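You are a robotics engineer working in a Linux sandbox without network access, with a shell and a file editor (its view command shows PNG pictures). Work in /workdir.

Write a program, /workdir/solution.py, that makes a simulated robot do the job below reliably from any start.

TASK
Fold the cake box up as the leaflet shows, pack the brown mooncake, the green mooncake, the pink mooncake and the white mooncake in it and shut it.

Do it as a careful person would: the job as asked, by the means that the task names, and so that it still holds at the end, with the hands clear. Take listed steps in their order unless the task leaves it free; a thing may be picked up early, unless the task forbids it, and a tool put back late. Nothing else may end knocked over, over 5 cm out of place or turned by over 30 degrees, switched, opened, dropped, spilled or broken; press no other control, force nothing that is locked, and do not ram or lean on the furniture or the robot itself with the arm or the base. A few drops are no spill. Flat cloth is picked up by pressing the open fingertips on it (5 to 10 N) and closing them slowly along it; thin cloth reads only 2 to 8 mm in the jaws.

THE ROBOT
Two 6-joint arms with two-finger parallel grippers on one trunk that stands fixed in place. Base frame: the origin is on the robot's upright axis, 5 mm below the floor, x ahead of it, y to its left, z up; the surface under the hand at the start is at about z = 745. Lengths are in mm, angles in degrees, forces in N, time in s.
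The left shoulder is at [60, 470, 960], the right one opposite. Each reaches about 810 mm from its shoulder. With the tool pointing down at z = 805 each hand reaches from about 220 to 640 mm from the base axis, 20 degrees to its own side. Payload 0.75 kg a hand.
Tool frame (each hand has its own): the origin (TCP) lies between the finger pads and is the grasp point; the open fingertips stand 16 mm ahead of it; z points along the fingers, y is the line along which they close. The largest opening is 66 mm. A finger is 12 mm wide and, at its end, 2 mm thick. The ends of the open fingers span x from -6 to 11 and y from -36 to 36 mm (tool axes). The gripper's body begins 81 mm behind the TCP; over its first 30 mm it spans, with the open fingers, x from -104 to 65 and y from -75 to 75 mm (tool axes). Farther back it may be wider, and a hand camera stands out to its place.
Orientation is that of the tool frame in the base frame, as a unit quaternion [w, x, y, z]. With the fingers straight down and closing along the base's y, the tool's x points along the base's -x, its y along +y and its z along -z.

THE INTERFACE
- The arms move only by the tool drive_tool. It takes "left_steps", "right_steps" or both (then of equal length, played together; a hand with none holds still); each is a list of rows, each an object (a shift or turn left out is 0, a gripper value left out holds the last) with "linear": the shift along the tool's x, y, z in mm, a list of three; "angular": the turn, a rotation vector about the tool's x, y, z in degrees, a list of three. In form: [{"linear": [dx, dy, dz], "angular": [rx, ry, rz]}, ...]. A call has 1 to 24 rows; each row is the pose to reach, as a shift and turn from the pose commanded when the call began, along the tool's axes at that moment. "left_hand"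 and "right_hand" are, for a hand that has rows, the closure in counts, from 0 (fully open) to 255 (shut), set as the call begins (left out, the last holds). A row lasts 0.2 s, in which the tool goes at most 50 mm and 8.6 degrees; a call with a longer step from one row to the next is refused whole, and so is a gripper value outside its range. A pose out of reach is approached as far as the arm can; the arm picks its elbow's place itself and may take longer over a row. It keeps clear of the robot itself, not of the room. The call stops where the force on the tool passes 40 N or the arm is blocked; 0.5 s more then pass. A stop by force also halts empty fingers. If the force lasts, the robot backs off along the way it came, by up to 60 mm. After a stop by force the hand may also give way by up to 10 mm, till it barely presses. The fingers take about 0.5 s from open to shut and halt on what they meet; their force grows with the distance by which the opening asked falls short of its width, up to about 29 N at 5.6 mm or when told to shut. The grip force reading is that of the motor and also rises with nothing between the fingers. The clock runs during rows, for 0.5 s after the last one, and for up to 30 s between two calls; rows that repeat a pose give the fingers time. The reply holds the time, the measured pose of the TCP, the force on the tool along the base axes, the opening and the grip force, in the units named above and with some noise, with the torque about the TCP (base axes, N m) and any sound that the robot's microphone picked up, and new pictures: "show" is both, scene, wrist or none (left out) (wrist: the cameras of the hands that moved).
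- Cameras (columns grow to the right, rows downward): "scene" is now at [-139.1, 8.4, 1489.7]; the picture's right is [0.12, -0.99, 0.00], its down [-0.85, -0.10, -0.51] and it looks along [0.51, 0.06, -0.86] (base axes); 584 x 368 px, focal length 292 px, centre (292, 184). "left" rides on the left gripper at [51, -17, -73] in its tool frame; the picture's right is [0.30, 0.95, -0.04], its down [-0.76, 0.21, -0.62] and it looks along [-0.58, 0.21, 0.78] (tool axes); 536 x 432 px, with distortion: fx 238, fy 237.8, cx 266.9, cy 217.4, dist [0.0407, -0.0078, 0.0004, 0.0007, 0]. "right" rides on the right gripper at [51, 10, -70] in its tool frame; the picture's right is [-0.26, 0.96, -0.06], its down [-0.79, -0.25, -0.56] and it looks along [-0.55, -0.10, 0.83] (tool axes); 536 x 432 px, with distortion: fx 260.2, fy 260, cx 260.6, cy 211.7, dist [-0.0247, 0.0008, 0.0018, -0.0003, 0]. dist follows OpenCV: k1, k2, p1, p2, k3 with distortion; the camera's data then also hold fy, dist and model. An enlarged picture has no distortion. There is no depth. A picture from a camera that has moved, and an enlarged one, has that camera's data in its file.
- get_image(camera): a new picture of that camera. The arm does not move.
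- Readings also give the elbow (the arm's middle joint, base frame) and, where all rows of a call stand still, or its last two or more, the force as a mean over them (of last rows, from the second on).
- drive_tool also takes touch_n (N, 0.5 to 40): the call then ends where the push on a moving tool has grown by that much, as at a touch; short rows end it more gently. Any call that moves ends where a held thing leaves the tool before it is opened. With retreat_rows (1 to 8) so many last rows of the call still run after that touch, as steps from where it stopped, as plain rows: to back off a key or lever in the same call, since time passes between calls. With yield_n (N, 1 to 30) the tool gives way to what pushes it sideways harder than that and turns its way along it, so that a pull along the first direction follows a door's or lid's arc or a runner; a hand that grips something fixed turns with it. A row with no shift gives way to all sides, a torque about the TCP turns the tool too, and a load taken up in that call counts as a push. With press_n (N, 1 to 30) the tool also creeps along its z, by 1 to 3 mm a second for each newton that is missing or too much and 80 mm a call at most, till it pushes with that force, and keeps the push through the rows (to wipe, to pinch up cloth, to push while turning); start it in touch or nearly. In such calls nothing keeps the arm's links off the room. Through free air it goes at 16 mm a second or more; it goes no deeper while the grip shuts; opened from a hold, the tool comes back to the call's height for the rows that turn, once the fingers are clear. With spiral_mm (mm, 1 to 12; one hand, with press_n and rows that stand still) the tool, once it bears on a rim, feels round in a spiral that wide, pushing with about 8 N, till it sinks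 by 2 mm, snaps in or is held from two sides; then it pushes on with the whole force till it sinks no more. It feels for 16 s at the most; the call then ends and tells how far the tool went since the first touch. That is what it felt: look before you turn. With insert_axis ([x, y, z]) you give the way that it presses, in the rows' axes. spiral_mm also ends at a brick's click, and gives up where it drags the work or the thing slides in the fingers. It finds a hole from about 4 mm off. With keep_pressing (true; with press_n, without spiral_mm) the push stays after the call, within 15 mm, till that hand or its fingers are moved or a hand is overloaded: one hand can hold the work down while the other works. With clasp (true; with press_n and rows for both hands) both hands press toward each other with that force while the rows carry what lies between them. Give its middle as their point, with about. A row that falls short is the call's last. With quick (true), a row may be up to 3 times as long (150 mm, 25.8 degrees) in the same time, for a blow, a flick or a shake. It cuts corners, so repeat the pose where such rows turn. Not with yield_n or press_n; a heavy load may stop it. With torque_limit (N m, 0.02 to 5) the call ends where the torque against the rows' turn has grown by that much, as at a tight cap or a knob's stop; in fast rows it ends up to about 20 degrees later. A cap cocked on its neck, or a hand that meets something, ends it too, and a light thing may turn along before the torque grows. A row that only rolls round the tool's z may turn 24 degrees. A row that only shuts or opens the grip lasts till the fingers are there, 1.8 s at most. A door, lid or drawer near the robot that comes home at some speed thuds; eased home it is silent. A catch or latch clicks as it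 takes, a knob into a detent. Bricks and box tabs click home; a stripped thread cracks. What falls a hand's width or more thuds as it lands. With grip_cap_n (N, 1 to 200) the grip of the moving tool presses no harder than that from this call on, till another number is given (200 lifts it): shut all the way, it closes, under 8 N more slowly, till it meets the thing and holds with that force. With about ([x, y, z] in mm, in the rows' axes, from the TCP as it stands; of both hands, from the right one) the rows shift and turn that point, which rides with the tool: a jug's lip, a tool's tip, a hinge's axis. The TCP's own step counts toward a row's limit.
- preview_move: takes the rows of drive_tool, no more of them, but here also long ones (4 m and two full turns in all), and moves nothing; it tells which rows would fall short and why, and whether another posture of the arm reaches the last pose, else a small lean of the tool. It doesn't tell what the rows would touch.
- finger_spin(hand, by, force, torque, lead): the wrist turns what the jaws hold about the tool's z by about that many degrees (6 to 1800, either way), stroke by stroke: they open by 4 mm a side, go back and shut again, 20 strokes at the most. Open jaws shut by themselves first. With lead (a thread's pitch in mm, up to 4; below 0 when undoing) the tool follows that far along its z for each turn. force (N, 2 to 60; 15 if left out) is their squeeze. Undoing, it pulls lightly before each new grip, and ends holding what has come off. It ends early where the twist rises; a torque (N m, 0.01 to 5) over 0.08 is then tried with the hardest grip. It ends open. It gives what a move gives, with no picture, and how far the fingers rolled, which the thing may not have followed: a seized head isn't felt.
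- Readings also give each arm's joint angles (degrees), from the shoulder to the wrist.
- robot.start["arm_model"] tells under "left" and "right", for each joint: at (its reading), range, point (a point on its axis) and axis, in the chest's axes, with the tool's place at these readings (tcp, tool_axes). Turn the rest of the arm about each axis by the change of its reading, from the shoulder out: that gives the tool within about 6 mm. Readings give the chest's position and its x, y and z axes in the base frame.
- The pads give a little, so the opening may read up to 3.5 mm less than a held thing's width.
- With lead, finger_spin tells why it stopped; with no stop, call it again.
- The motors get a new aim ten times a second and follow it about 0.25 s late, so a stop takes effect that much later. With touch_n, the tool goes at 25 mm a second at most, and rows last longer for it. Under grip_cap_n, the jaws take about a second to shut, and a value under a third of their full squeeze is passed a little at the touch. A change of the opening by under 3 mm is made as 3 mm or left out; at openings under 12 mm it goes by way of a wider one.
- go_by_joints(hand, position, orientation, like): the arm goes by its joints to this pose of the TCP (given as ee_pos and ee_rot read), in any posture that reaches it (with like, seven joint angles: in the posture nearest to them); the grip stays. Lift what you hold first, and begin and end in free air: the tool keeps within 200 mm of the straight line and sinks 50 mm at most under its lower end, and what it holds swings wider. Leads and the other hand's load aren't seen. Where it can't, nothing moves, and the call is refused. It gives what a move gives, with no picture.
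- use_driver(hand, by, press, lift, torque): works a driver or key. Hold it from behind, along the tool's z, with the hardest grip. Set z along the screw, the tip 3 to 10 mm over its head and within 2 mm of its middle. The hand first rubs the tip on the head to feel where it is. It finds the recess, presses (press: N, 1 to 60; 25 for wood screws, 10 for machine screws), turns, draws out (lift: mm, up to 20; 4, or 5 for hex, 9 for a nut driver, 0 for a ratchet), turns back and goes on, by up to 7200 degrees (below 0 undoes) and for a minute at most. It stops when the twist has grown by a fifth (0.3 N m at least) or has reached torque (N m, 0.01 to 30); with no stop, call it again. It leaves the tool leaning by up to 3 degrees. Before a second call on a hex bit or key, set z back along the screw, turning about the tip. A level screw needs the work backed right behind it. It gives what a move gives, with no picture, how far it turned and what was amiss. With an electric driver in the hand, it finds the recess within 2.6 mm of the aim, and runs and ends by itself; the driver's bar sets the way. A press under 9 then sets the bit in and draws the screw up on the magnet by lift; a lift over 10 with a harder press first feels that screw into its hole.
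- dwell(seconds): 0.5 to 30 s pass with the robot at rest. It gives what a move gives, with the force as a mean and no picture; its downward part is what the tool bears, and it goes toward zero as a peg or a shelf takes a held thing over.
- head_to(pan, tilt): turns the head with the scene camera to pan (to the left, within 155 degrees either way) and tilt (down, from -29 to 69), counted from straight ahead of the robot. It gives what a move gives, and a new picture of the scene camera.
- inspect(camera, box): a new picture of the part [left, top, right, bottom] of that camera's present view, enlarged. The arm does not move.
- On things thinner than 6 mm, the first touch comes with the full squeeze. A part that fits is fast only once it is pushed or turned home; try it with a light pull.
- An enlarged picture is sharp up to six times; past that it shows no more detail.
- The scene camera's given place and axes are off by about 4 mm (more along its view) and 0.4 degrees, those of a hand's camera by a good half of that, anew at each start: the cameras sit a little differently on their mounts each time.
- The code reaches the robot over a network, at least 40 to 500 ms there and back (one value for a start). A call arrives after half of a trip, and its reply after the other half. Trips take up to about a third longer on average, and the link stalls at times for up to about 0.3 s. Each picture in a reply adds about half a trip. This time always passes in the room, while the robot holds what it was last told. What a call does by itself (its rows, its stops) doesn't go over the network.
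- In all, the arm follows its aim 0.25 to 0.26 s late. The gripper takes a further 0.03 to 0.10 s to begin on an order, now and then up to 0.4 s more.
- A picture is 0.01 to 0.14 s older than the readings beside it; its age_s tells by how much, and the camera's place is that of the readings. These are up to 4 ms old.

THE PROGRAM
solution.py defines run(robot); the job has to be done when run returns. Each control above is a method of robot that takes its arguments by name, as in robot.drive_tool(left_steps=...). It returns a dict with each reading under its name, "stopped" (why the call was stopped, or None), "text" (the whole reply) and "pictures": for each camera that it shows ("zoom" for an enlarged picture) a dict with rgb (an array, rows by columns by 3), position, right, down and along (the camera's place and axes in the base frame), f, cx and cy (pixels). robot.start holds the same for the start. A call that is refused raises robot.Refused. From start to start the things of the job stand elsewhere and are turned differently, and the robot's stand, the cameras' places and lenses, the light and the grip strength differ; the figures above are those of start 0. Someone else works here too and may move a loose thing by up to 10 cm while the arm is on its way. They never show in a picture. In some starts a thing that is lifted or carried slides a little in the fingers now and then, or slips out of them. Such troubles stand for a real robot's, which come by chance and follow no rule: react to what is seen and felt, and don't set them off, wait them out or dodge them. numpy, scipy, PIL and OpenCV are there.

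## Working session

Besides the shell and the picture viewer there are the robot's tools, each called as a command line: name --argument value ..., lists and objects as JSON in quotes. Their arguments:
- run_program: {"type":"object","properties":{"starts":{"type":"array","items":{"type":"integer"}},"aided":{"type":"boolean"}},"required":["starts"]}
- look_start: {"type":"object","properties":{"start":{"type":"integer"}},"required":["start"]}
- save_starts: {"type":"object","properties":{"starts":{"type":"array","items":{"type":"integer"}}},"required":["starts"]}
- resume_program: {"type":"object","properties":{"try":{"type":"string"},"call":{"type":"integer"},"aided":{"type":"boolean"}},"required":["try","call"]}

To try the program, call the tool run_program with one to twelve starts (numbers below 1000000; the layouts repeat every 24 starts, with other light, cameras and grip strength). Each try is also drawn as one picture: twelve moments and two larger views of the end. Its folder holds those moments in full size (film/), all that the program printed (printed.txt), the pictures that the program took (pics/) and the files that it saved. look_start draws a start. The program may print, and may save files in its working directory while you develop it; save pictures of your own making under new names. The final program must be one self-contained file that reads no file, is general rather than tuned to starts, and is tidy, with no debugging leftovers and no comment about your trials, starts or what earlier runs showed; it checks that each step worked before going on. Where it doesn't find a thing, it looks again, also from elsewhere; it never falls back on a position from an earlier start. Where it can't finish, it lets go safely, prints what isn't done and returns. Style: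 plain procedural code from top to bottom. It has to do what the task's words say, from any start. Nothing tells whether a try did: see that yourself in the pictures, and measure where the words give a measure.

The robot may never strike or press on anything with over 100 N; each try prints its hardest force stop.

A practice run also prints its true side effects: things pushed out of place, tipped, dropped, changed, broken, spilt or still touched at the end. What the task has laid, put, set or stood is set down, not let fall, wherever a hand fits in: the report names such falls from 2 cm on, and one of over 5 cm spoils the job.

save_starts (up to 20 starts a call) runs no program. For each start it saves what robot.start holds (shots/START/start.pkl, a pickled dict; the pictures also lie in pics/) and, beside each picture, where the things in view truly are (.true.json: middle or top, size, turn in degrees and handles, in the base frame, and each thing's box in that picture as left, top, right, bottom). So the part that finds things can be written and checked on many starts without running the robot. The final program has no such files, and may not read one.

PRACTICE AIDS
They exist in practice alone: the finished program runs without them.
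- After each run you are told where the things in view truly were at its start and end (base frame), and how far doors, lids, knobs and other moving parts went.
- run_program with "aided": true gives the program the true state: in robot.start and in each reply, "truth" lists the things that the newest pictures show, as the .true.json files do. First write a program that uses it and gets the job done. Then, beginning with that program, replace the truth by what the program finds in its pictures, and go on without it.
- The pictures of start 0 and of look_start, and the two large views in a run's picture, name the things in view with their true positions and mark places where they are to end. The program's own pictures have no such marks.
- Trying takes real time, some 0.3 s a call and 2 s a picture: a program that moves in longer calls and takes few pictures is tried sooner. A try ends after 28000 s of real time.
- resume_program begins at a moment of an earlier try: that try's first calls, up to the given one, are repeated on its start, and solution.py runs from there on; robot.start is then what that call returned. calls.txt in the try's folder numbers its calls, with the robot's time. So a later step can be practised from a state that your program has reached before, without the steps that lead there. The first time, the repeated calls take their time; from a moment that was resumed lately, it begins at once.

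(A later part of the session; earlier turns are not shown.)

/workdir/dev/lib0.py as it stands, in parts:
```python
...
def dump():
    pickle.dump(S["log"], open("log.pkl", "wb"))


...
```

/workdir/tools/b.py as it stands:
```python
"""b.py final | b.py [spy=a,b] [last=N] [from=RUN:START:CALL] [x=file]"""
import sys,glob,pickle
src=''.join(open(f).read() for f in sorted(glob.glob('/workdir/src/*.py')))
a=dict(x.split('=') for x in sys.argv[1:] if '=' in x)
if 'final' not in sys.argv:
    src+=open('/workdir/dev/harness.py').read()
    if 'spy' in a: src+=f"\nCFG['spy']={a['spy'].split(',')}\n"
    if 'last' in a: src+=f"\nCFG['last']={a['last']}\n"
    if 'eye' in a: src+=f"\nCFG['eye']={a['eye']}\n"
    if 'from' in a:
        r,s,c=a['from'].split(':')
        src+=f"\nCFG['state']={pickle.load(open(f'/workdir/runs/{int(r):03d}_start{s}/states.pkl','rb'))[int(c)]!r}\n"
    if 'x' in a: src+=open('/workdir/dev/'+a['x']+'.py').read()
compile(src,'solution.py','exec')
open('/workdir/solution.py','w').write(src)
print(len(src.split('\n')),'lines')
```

View /tmp/a.png

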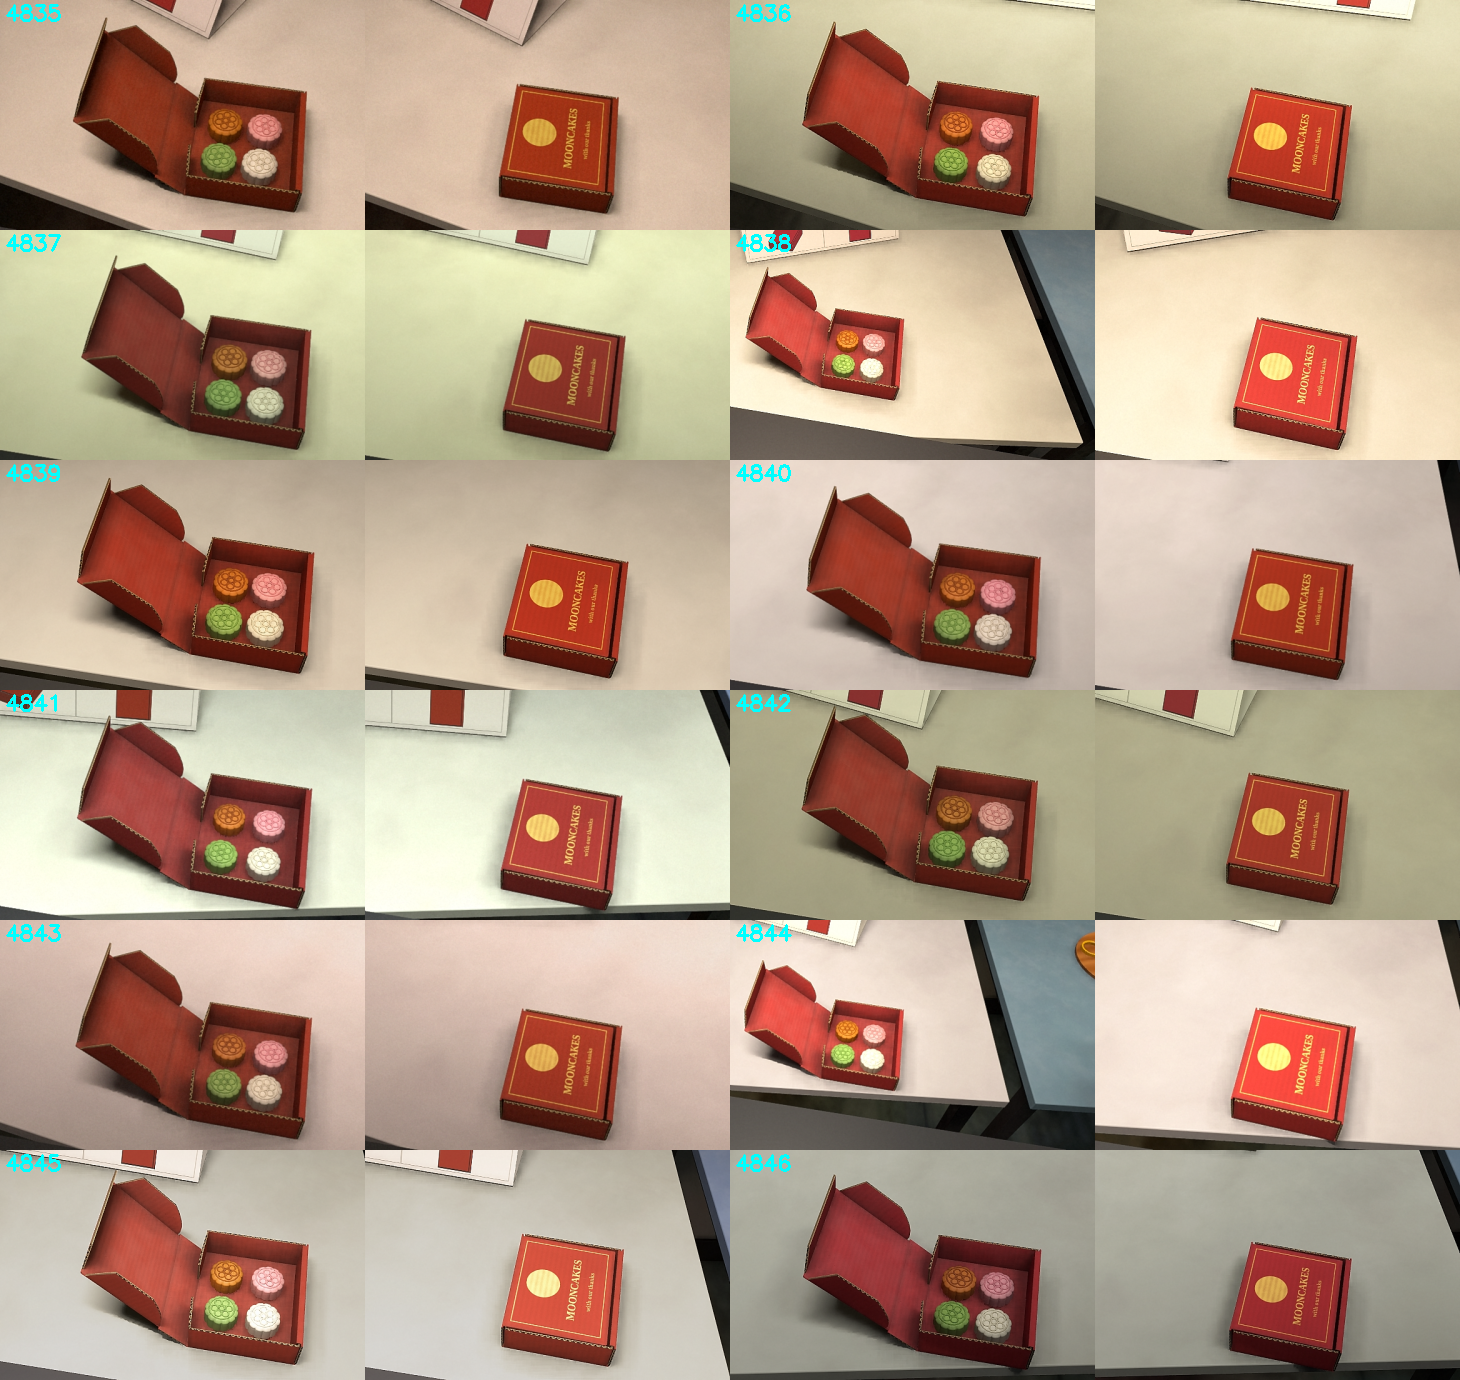

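View /tmp/ends088.png

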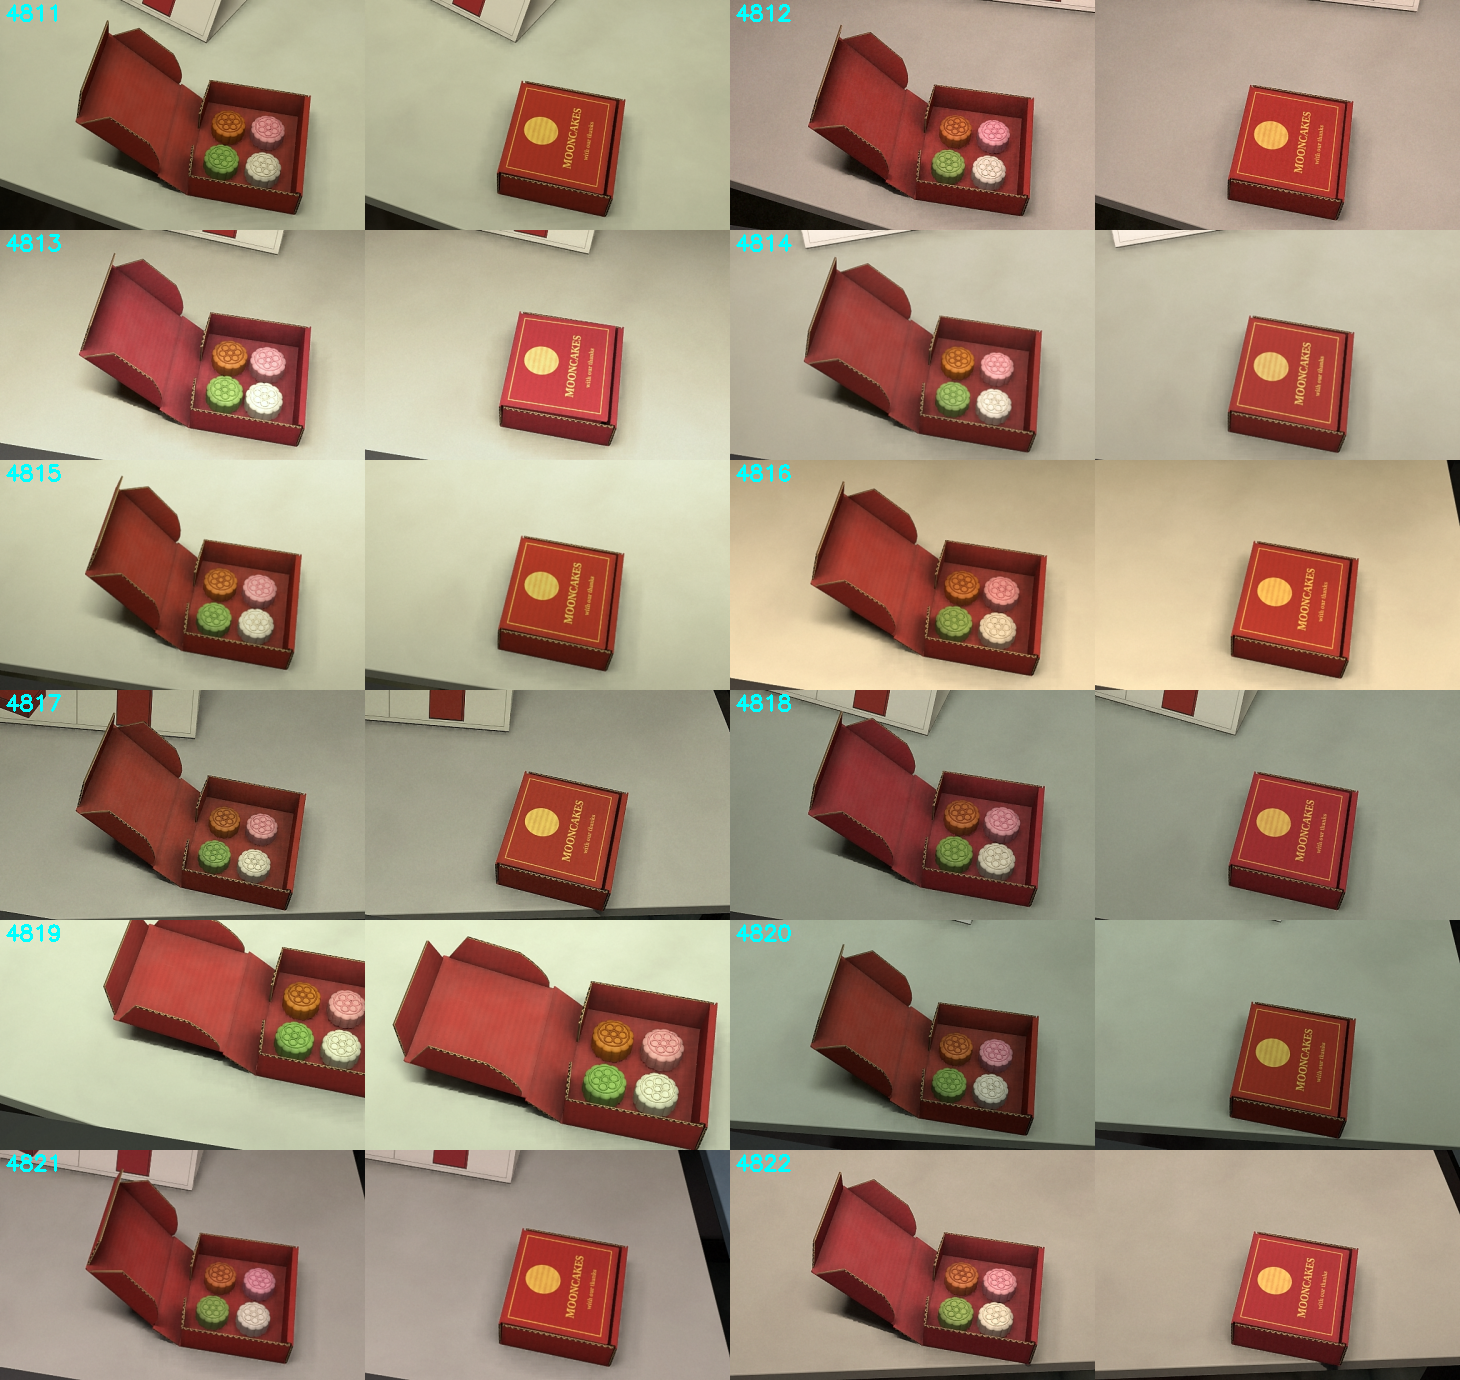

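```bash
cd /workdir && python3 - <<'E'
import re,ast,glob
for f in sorted(glob.glob('src/*.py')):
    s=open(f).read().strip('\n')+'\n'
    s=re.sub(r'\n\n+(# -{20,})',r'\n\n\n\1',s)
    if not f.endswith('a_geom.py'): s='\n\n'+s
    open(f,'w').write(s)
E
python3 tools/b.py final; diff dev/final_106.py solution.py; python3 - <<'E'
import ast,re
a=open('/workdir/solution.py').read()
print('same code:',ast.dump(ast.parse(a))==ast.dump(ast.parse(open('/workdir/dev/final_106.py').read())))
t=ast.parse(a)
print('unused:',[n.name for n in t.body if isinstance(n,ast.FunctionDef) and len(re.findall(r'\b'+n.name+r'\b',a))<2])
E
sed -n 1352,1655p solution.py
```

```text
1792 lines
458a459
> 
986d986
< 
same code: True
unused: []
    """Finds the work, calibrates arms and cameras on the flat blank, and brings that within reach of both hands."""
    find_blank()
    if not any(calibrate(45) for _ in range(3)):
        raise RuntimeError("the hands' cameras don't make out the blank")
    survey()
    plan_stations()
    clear_lane("left", "middle")
    move_box("left")
    calibrate(15)


# ---------------------------------------------------------------- folding

def straddling(hand, name):
    """Poses with one fingertip on the card inside a crease and the other beyond it, rolled about the crease."""
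    crease, out = PANELS[name]["crease"] * (1, 1, 0), PANELS[name]["out"]
    R = astride(hand, crease, out)

    def place(roll, inset, gap, z=-1):
        M = rot(np.cross(out, Z), roll)
        return pose(M @ R, crease - inset * out + (z + 1.7 * sin(max(roll, 0))) * Z + M @ out * gap / 2)
    return place


def firmness(hand, name):
    """The share of a press that is needed at this crease; near the shoulder, the joints' friction does the rest."""
    return np.clip(span(hand, at(S["box"], PANELS[name]["crease"])) / 520, .75, 1)


def land(hand, place, roll, inset, gap, margin, press):
    rise(hand)
    swing(hand, place(roll, inset - margin, gap, 80), gap=gap, grip_cap_n=200)
    move(hand, place(roll, inset - margin, gap, 20), place(roll, inset, gap, 5), mm=20)
    move(hand, place(roll, inset, gap), mm=2, press=1)
    move(hand, place(roll, inset, gap), press=press)


def lift_panel(hand, name, width):
    """Catches a lying panel's edge with the outer finger and rolls the hand, so that the crease gives."""
    place, flat, wide = straddling(hand, name), S["angles"][name] < 10, min(66, width + 10)
    firm = firmness(hand, name)
    land(hand, place, -2.2 * flat, 6, wide, 0 if flat else 2, (16 if flat else 12) * firm)
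    for _ in range(5):
        gap = opening(hand)
        while gap > 0 and opening(hand) < gap + 3:
            gap = max(gap - 9, 0)
            move(hand, place(-2.2 * flat, 6, gap + 4), gap=gap, press=(16 if flat else 12) * firm, grip_cap_n=10)
        gap = opening(hand)
        tops = [a for a in range(26, 43 if gap > 12 else 36) if readings_for(hand, place(a, 6, gap))[1] < 67.5]
        top = max(tops, default=25)
        way = [place(a, 6, gap) for a in (-1, 0, 1.5, *np.linspace(3.5, top, 7))]
        move(hand, *way, gap=gap - 14, press=(16 if flat else 14) * firm, deg=3.3, rest=7)
        given, gap, flat = opening(hand) < max(gap - 11, 12), opening(hand), False
        move(hand, place(top, 6, gap + 8), gap=gap + 5, press=2)
        move(hand, place(top, 6, min(wide, gap + 16)), gap=min(wide, gap + 12), press=2)
        gap = min(wide, gap + 20)
        move(hand, *(place(a, 6, gap) for a in np.linspace(top, 0, 7)[1:]), gap=gap, press=2, deg=8.3)
        if given:
            break
    move(hand, place(0, 6, gap, 4))
    move(hand, place(0, 6, gap, 90), gap=66, mm=20)


def overfold_panel(hand, name, width, top):
    """Closes the jaws on a raised panel till it is folded well past upright; it springs back part of the way."""
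    place, inset = straddling(hand, name), min(50, 65 - width * cos(S["angles"][name]))
    firm = firmness(hand, name)
    land(hand, place, 0, inset, 66, 14, 12 * firm)
    for gap in np.r_[np.arange(57, inset + 8, -9), inset + 8]:
        move(hand, place(3, inset, gap), gap=gap, press=14 * firm)
    move(hand, *(place(a, inset, gap) for a in np.linspace(3, 35, 8)[1:]), press=15 * firm, deg=5)
    least = (1.5 + inset * sin(top) + 2.3 * cos(top)) / sin(top - 32) - 1.5
    for gap in np.linspace(gap, least, int(gap - least) // 6 + 2)[1:]:
        move(hand, place(35, inset, gap + 1.5), gap=gap, press=16 * firm)
    move(hand, place(32, inset, opening(hand)), press=16 * firm, rest=10)
    for gap in np.linspace(opening(hand), inset + 12, 6):
        move(hand, place(32, inset, gap + 3), gap=gap, press=3)
    move(hand, *(place(a, inset, gap, 3) for a in (24, 16, 8, 0)), place(0, inset, gap, 90), deg=8.3)


def fold_up(name, width, least, most, station):
    """Folds a panel with the left hand till it stays at least so far up."""
    top = 148
    for _ in range(10):
        if S["angles"][name] > least:
            return
        keep_at(station)
        if S["angles"][name] < 48:
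            attempt(["left"], lift_panel, "left", name, width)
            angles, ears = (0, 76), (-4, 4)
        elif attempt(["left"], overfold_panel, "left", name, width, top):
            angles, ears, top = (74, most), (-32, 4), min(top + 4, 164)
        else:
            angles, ears = (44, most), (-32, 4)
        park("left")
        look({name: angles} | {ear: ears for ear in PANELS if PANELS[ear]["parent"] == name})
    raise RuntimeError(f"the {name} doesn't stay up")


def fold_sides():
    for name in ("left side", "right side"):
        fold_up(name, 51.5, 81, 92, "left")


def turn_ear(hand, name, top):
    """Grips an ear from above and swings it in, well past square."""
    corner = PANELS[name]["crease"] * (1, 1, 0)
    sx, sy = np.sign(corner[:2])
    corner = corner + 40 * sx * cos(S["angles"][PANELS[name]["parent"]]) * X
    R = astride(hand, corner, rot(Z, 70 * sx * sy) @ X)

    def place(angle, up=0):
        p = corner + rot(Z, angle * sx * sy) @ Y * 38 * sy + (33 + up + 2 * sin(angle)) * Z
        return leaned(hand, pose(rot(Z, np.clip(angle - 70, -78, 80) * sx * sy) @ R, p))
    start = S["angles"][name]
    rise(hand)
    swing(hand, place(start, 50), gap=24)
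    move(hand, place(start), mm=15)
    move(hand, gap=0, grip_cap_n=12, rest=2)
    if opening(hand) < 1:
        raise RuntimeError("the jaws missed the ear")
    move(hand, *map(place, np.linspace(start, top, 24)), deg=8, rest=15)
    if opening(hand) < 1:
        raise RuntimeError("the ear slid out of the jaws")
    move(hand, *map(place, np.linspace(top, 95, 9)), gap=12, deg=8)
    move(hand, place(95, 60), gap=24, mm=15)


def fold_ear(hand, name):
    """Turns an ear in till it stays there."""
    top = 148
    for _ in range(5):
        if S["angles"][name] > 78:
            return
        if attempt([hand], turn_ear, hand, name, top):
            angles, top = (68, 112), min(top + 9, 165)
        else:
            angles = (-24, 112)
        park(hand)
        look({name: angles, PANELS[name]["parent"]: (76, 92)})
    raise RuntimeError(f"the {name} doesn't stay in")


def fold_ears():
    """Turns in each pair of ears with the nearer hand, while the other holds the blank down."""
    clear_lane("middle")
    move_box("middle")
    for hand, other, end, hold in (("right", "left", " front ear", (20, 180, 10)),
                                   ("left", "right", " back ear", (20, -165, 5))):
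        pin(other, pin_pose(other, *hold))
        fold_ear(hand, "left" + end)
        fold_ear(hand, "right" + end)
        park(other)


def wall_grip(out, z, roll, gap):
    """The right hand astride the front wall, its outer fingertip so far outside and above the crease."""
    crease, M = PANELS["front wall"]["crease"] + 22 * X, rot(X, roll)
    return pose(M @ astride("right", crease, Y), crease - out * Y + z * Z + M @ Y * gap / 2)


def roll_front():
    """Raises the front wall with the right hand's outer finger; the other draws the inner wall over the ears."""
    pin("left", pin_pose("left", -15, 25, 15, -130))
    swing("right", wall_grip(105, 70, 50, 66), gap=66, grip_cap_n=200)
    move("right", wall_grip(100, 8, 50, 66), mm=20)
    move("right", wall_grip(75, 1.5, 50, 66), wall_grip(52, 1, 50, 66), mm=5)
    arc = [wall_grip(r * cos(a) + 1.5 * sin(a), r * sin(a), roll, 66)
           for a, r, roll in ((10, 49, 50), (25, 47, 50), (45, 46, 50), (60, 44, 52), (75, 41, 54), (90, 37, 55))]
    move_both({"right": arc}, None, {"right": 4 * Y + Z}, mm=6, rest=2)
    move_both({"right": [wall_grip(1.5, 30, 55, 66)]}, None, {"right": Y}, mm=4)
    for out, z, roll, gap in ((2, 32, 52, 52), (3, 32, 45, 48), (5, 30, 30, 46), (6, 27, 15, 42),
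                              (6, 24, 8, 35), (5, 22, 5, 28), (3, 20, 2, 19), (2, 20, 0, 11)):
        move("right", wall_grip(out, z, roll, gap), gap=gap, press=3 * (gap < 50), mm=5, deg=4)
    for press in (5, 8, 11, 3):
        if here("right")[2, 3] < 30 and opening("right") < 16:
            break
        move("right", wall_grip(2, 20, 0, 11), press=press, mm=5, rest=12)
    else:
        raise RuntimeError("the inner wall didn't come down")
    move("right", wall_grip(2, 20, 0, 11), press=3, mm=5)
    rise("left")


def press_tabs():
    """Presses on the roll with the left hand while the right one squeezes it square, till the tabs click."""
    R = rot(-X, 5) @ rot(Y, -25) @ tool(-90, 0)
    swing("left", pose(here("left")[:3, :3], [-60, 120, 120]))
    swing("left", pose(R, [-80, 220, 120]))
    S["angles"].update({"left side": 88, "right side": 88, "left front ear": 90, "right front ear": 90,
                        "front wall": 91, "wall top": 55, "inner wall": 120})
    look()
    swing("left", pose(R, [-85, -72, 91]))
    for y, press in ((-72, 22), (-73.5, 25), (-71, 28)):
        rise("left", 75)
        move("left", pose(R, [-65, y, 63]), mm=15)
        T = pose(R, [-65, y + .7 * (y - here("left")[1, 3]), 53])
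        move("left", shift(8 * Z) @ T, T, mm=3, press=3)
        move("right", wall_grip(2, 22, 0, 11), gap=11, mm=4)
        move("right", gap=0, grip_cap_n=7, rest=3)
        move("left", T, press=14)
        if here("left")[2, 3] > 46:
            move("left", T, press=press, rest=3)
            move("right", shift(-6 * Z) @ here("right"), mm=2, press=12, rest=5)
            move("right", here("right"))
        move("right", gap=18, rest=5)
        move("right", wall_grip(5, 24, 0, 18), mm=6)
        if S["clicks"]:
            break
        move("right", wall_grip(2, 22, 0, 11), gap=11, mm=4)
    rise("left", 68, mm=15)
    move("left", pose(R, [-80, -30, 78]), pose(R, [-80, 80, 113]))


def leave_roll():
    """Takes the right hand off a roll that has not caught, while the left keeps the box from coming along."""
    park("left")
    pin("left", pin_pose("left", 20, 140, 10))
    T, start = here("right"), opening("right")
    for gap in np.linspace(start, 66, 5)[1:]:
        move("right", shift((gap - start) / 2 * Y) @ T, gap=gap, grip_cap_n=200, rest=1)
    rise("right", 110, mm=10)


def fold_front():
    """Raises the front wall and rolls its top over till both tabs click."""
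    clear_lane("middle")
    for _ in range(7):
        if S["clicks"]:
            return
        keep_at("middle")
        if S["angles"]["wall top"] + S["angles"]["inner wall"] < 45:
            attempt(["right"], lift_panel, "right", "wall top", 56)
            park("right")
            look({"wall top": (0, 32), "inner wall": (0, 64)})
            continue
        if attempt(["left"], roll_front):
            attempt(["left"], press_tabs)
        if S["clicks"]:
            S["angles"].update({"left side": 89.4, "right side": 89.4, "front wall": 89.5, "wall top": 84,
                                "inner wall": 95})
            move("right", gap=30, rest=1)
            park(*HANDS)
            look()
        else:
            attempt(HANDS, leave_roll)
            park("right", "left")
            look({"front wall": (0, 92), "wall top": (16, 60), "inner wall": (36, 120), "left side": (76, 92),
                  "right side": (76, 92)})
    raise RuntimeError("the tabs didn't click")


def fold_lid_edges():
    clear_lane("middle")
    for name in ("left wing", "right wing"):
        fold_up(name, 43.2, 86, 100, "middle")
    fold_up("lid flap", 42, 46, 100, "middle")
    move_box("middle")


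# ---------------------------------------------------------------- the lid

def brace():
    """Sets the right hand's fingers over the front wall, to keep the box from sliding or tipping."""
    T = pose(rot(X, 55) @ astride("right", [30, -78, 50], Y), [30, -78, 52])
    swing("right", shift([0, -25, 48]) @ T, gap=11, grip_cap_n=200)
    move("right", shift(-15 * Y) @ T, shift(-Y) @ T, mm=10)
    move("right", shift(5 * Y) @ T, mm=2)
    move("right", shift(5 * Y - 5 * Z) @ T, mm=2, press=8)


def unbrace():
    T = here("right")
    move("right", shift([0, -5, 8]) @ T, shift([0, -60, 40]) @ T, mm=10)


def on_lid(name, back, lid, flap=0):
    """The frame at the crease of the lid or its flap, with y along the panel, at these fold angles."""
    return folded(name, {"back wall": back, "lid": lid, "lid flap": flap}) @ shift(PANELS[name]["crease"])


def lift_lid():
    """Lifts the lid by its flap, far enough that it stays off the table."""
    R = rot(X, -88) @ astride("left", [0, 270, 20], Y)

    def place(angle, up=0):
        return on_lid("lid flap", .62 * angle, .38 * angle, S["angles"]["lid flap"]) @ pose(R, [0, 22 + up, 0])
    swing("left", place(0, 50), gap=20)
    move("left", place(0), mm=15)
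    move("left", gap=0, grip_cap_n=15, rest=2)
    move("left", *map(place, np.linspace(0, 57, 11)[1:]), rest=10)
    move("left", *map(place, np.linspace(57, 20, 8)[1:]))
    move("left", gap=24, grip_cap_n=200, rest=2)
    move("left", place(20, 50))


def behind_lid(back, lid, along, off):
    return pose(tool(-75, 50), at(on_lid("lid", back, lid), [-20, along, -1.5 - off]))


def push_lid():
    """Pushes the lid from behind, ever nearer to its crease, till the back wall is upright.

    A lid that is well bent already would run its wings into the ears that way, so it is pushed right at the crease.
```

```bash
cd /workdir && cp solution.py dev/final_107.py && md5sum solution.py
```

```text
26c6d5b09ef72fe4fb60f6e759b60725  solution.py
```

run_program --starts '[4847,4848,4849,4850,4851,4852,4853,4854,4855,4856,4857,4858]'

```text
start 4847: the simulator could not run this start; take another

start 4848: the simulator could not run this start; take another

start 4849: the simulator could not run this start; take another

start 4850: the simulator could not run this start; take another

start 4851: the simulator could not run this start; take another

start 4852: the simulator could not run this start; take another

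start 4853: the simulator could not run this start; take another

start 4854: the simulator could not run this start; take another

start 4855: the simulator could not run this start; take another

start 4856: the simulator could not run this start; take another

start 4857: the simulator could not run this start; take another

start 4858: the simulator could not run this start; take another
```

```bash
cd /workdir; ls -d runs/107* 2>/dev/null; ls runs/107_start4847 2>/dev/null; df -h /workdir /tmp | cat; du -sh runs; free -g | head -2; md5sum solution.py
```

```text
runs/107_start4847
runs/107_start4848
runs/107_start4849
runs/107_start4850
runs/107_start4851
runs/107_start4852
runs/107_start4853
runs/107_start4854
runs/107_start4855
runs/107_start4856
runs/107_start4857
runs/107_start4858
pics
printed.txt
solution.py
Filesystem      Size  Used Avail Use% Mounted on
/dev/vda        252G   14G   69G  17% /
/dev/vda        252G   14G   69G  17% /
12G	runs
               total        used        free      shared  buff/cache   available
Mem:               3           0           3           0           0           3
26c6d5b09ef72fe4fb60f6e759b60725  solution.py
```

```bash
cd /workdir && for d in runs/107_*; do echo $d $(ls $d/pics | wc -l) $(ls $d/pics | tail -1) $(stat -c %y $d/pics | cut -c12-19) "$(cat $d/printed.txt | head -3)"; done
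```

```text
runs/107_start4847 202 609_zoom.png 20:51:29 
runs/107_start4848 208 682_zoom.png 20:51:31 
runs/107_start4849 204 658_zoom.png 20:51:29 
runs/107_start4850 208 642_zoom.png 20:51:39 
runs/107_start4851 242 564_zoom.png 20:50:54 
runs/107_start4852 204 682_zoom.png 20:51:51 
runs/107_start4853 210 603_zoom.png 20:51:51 
runs/107_start4854 224 637_zoom.png 20:51:12 
runs/107_start4855 216 667_zoom.png 20:51:30 
runs/107_start4856 212 690_zoom.png 20:51:30 
runs/107_start4857 206 641_zoom.png 20:51:58 
runs/107_start4858 206 611_zoom.png 20:51:51 
```

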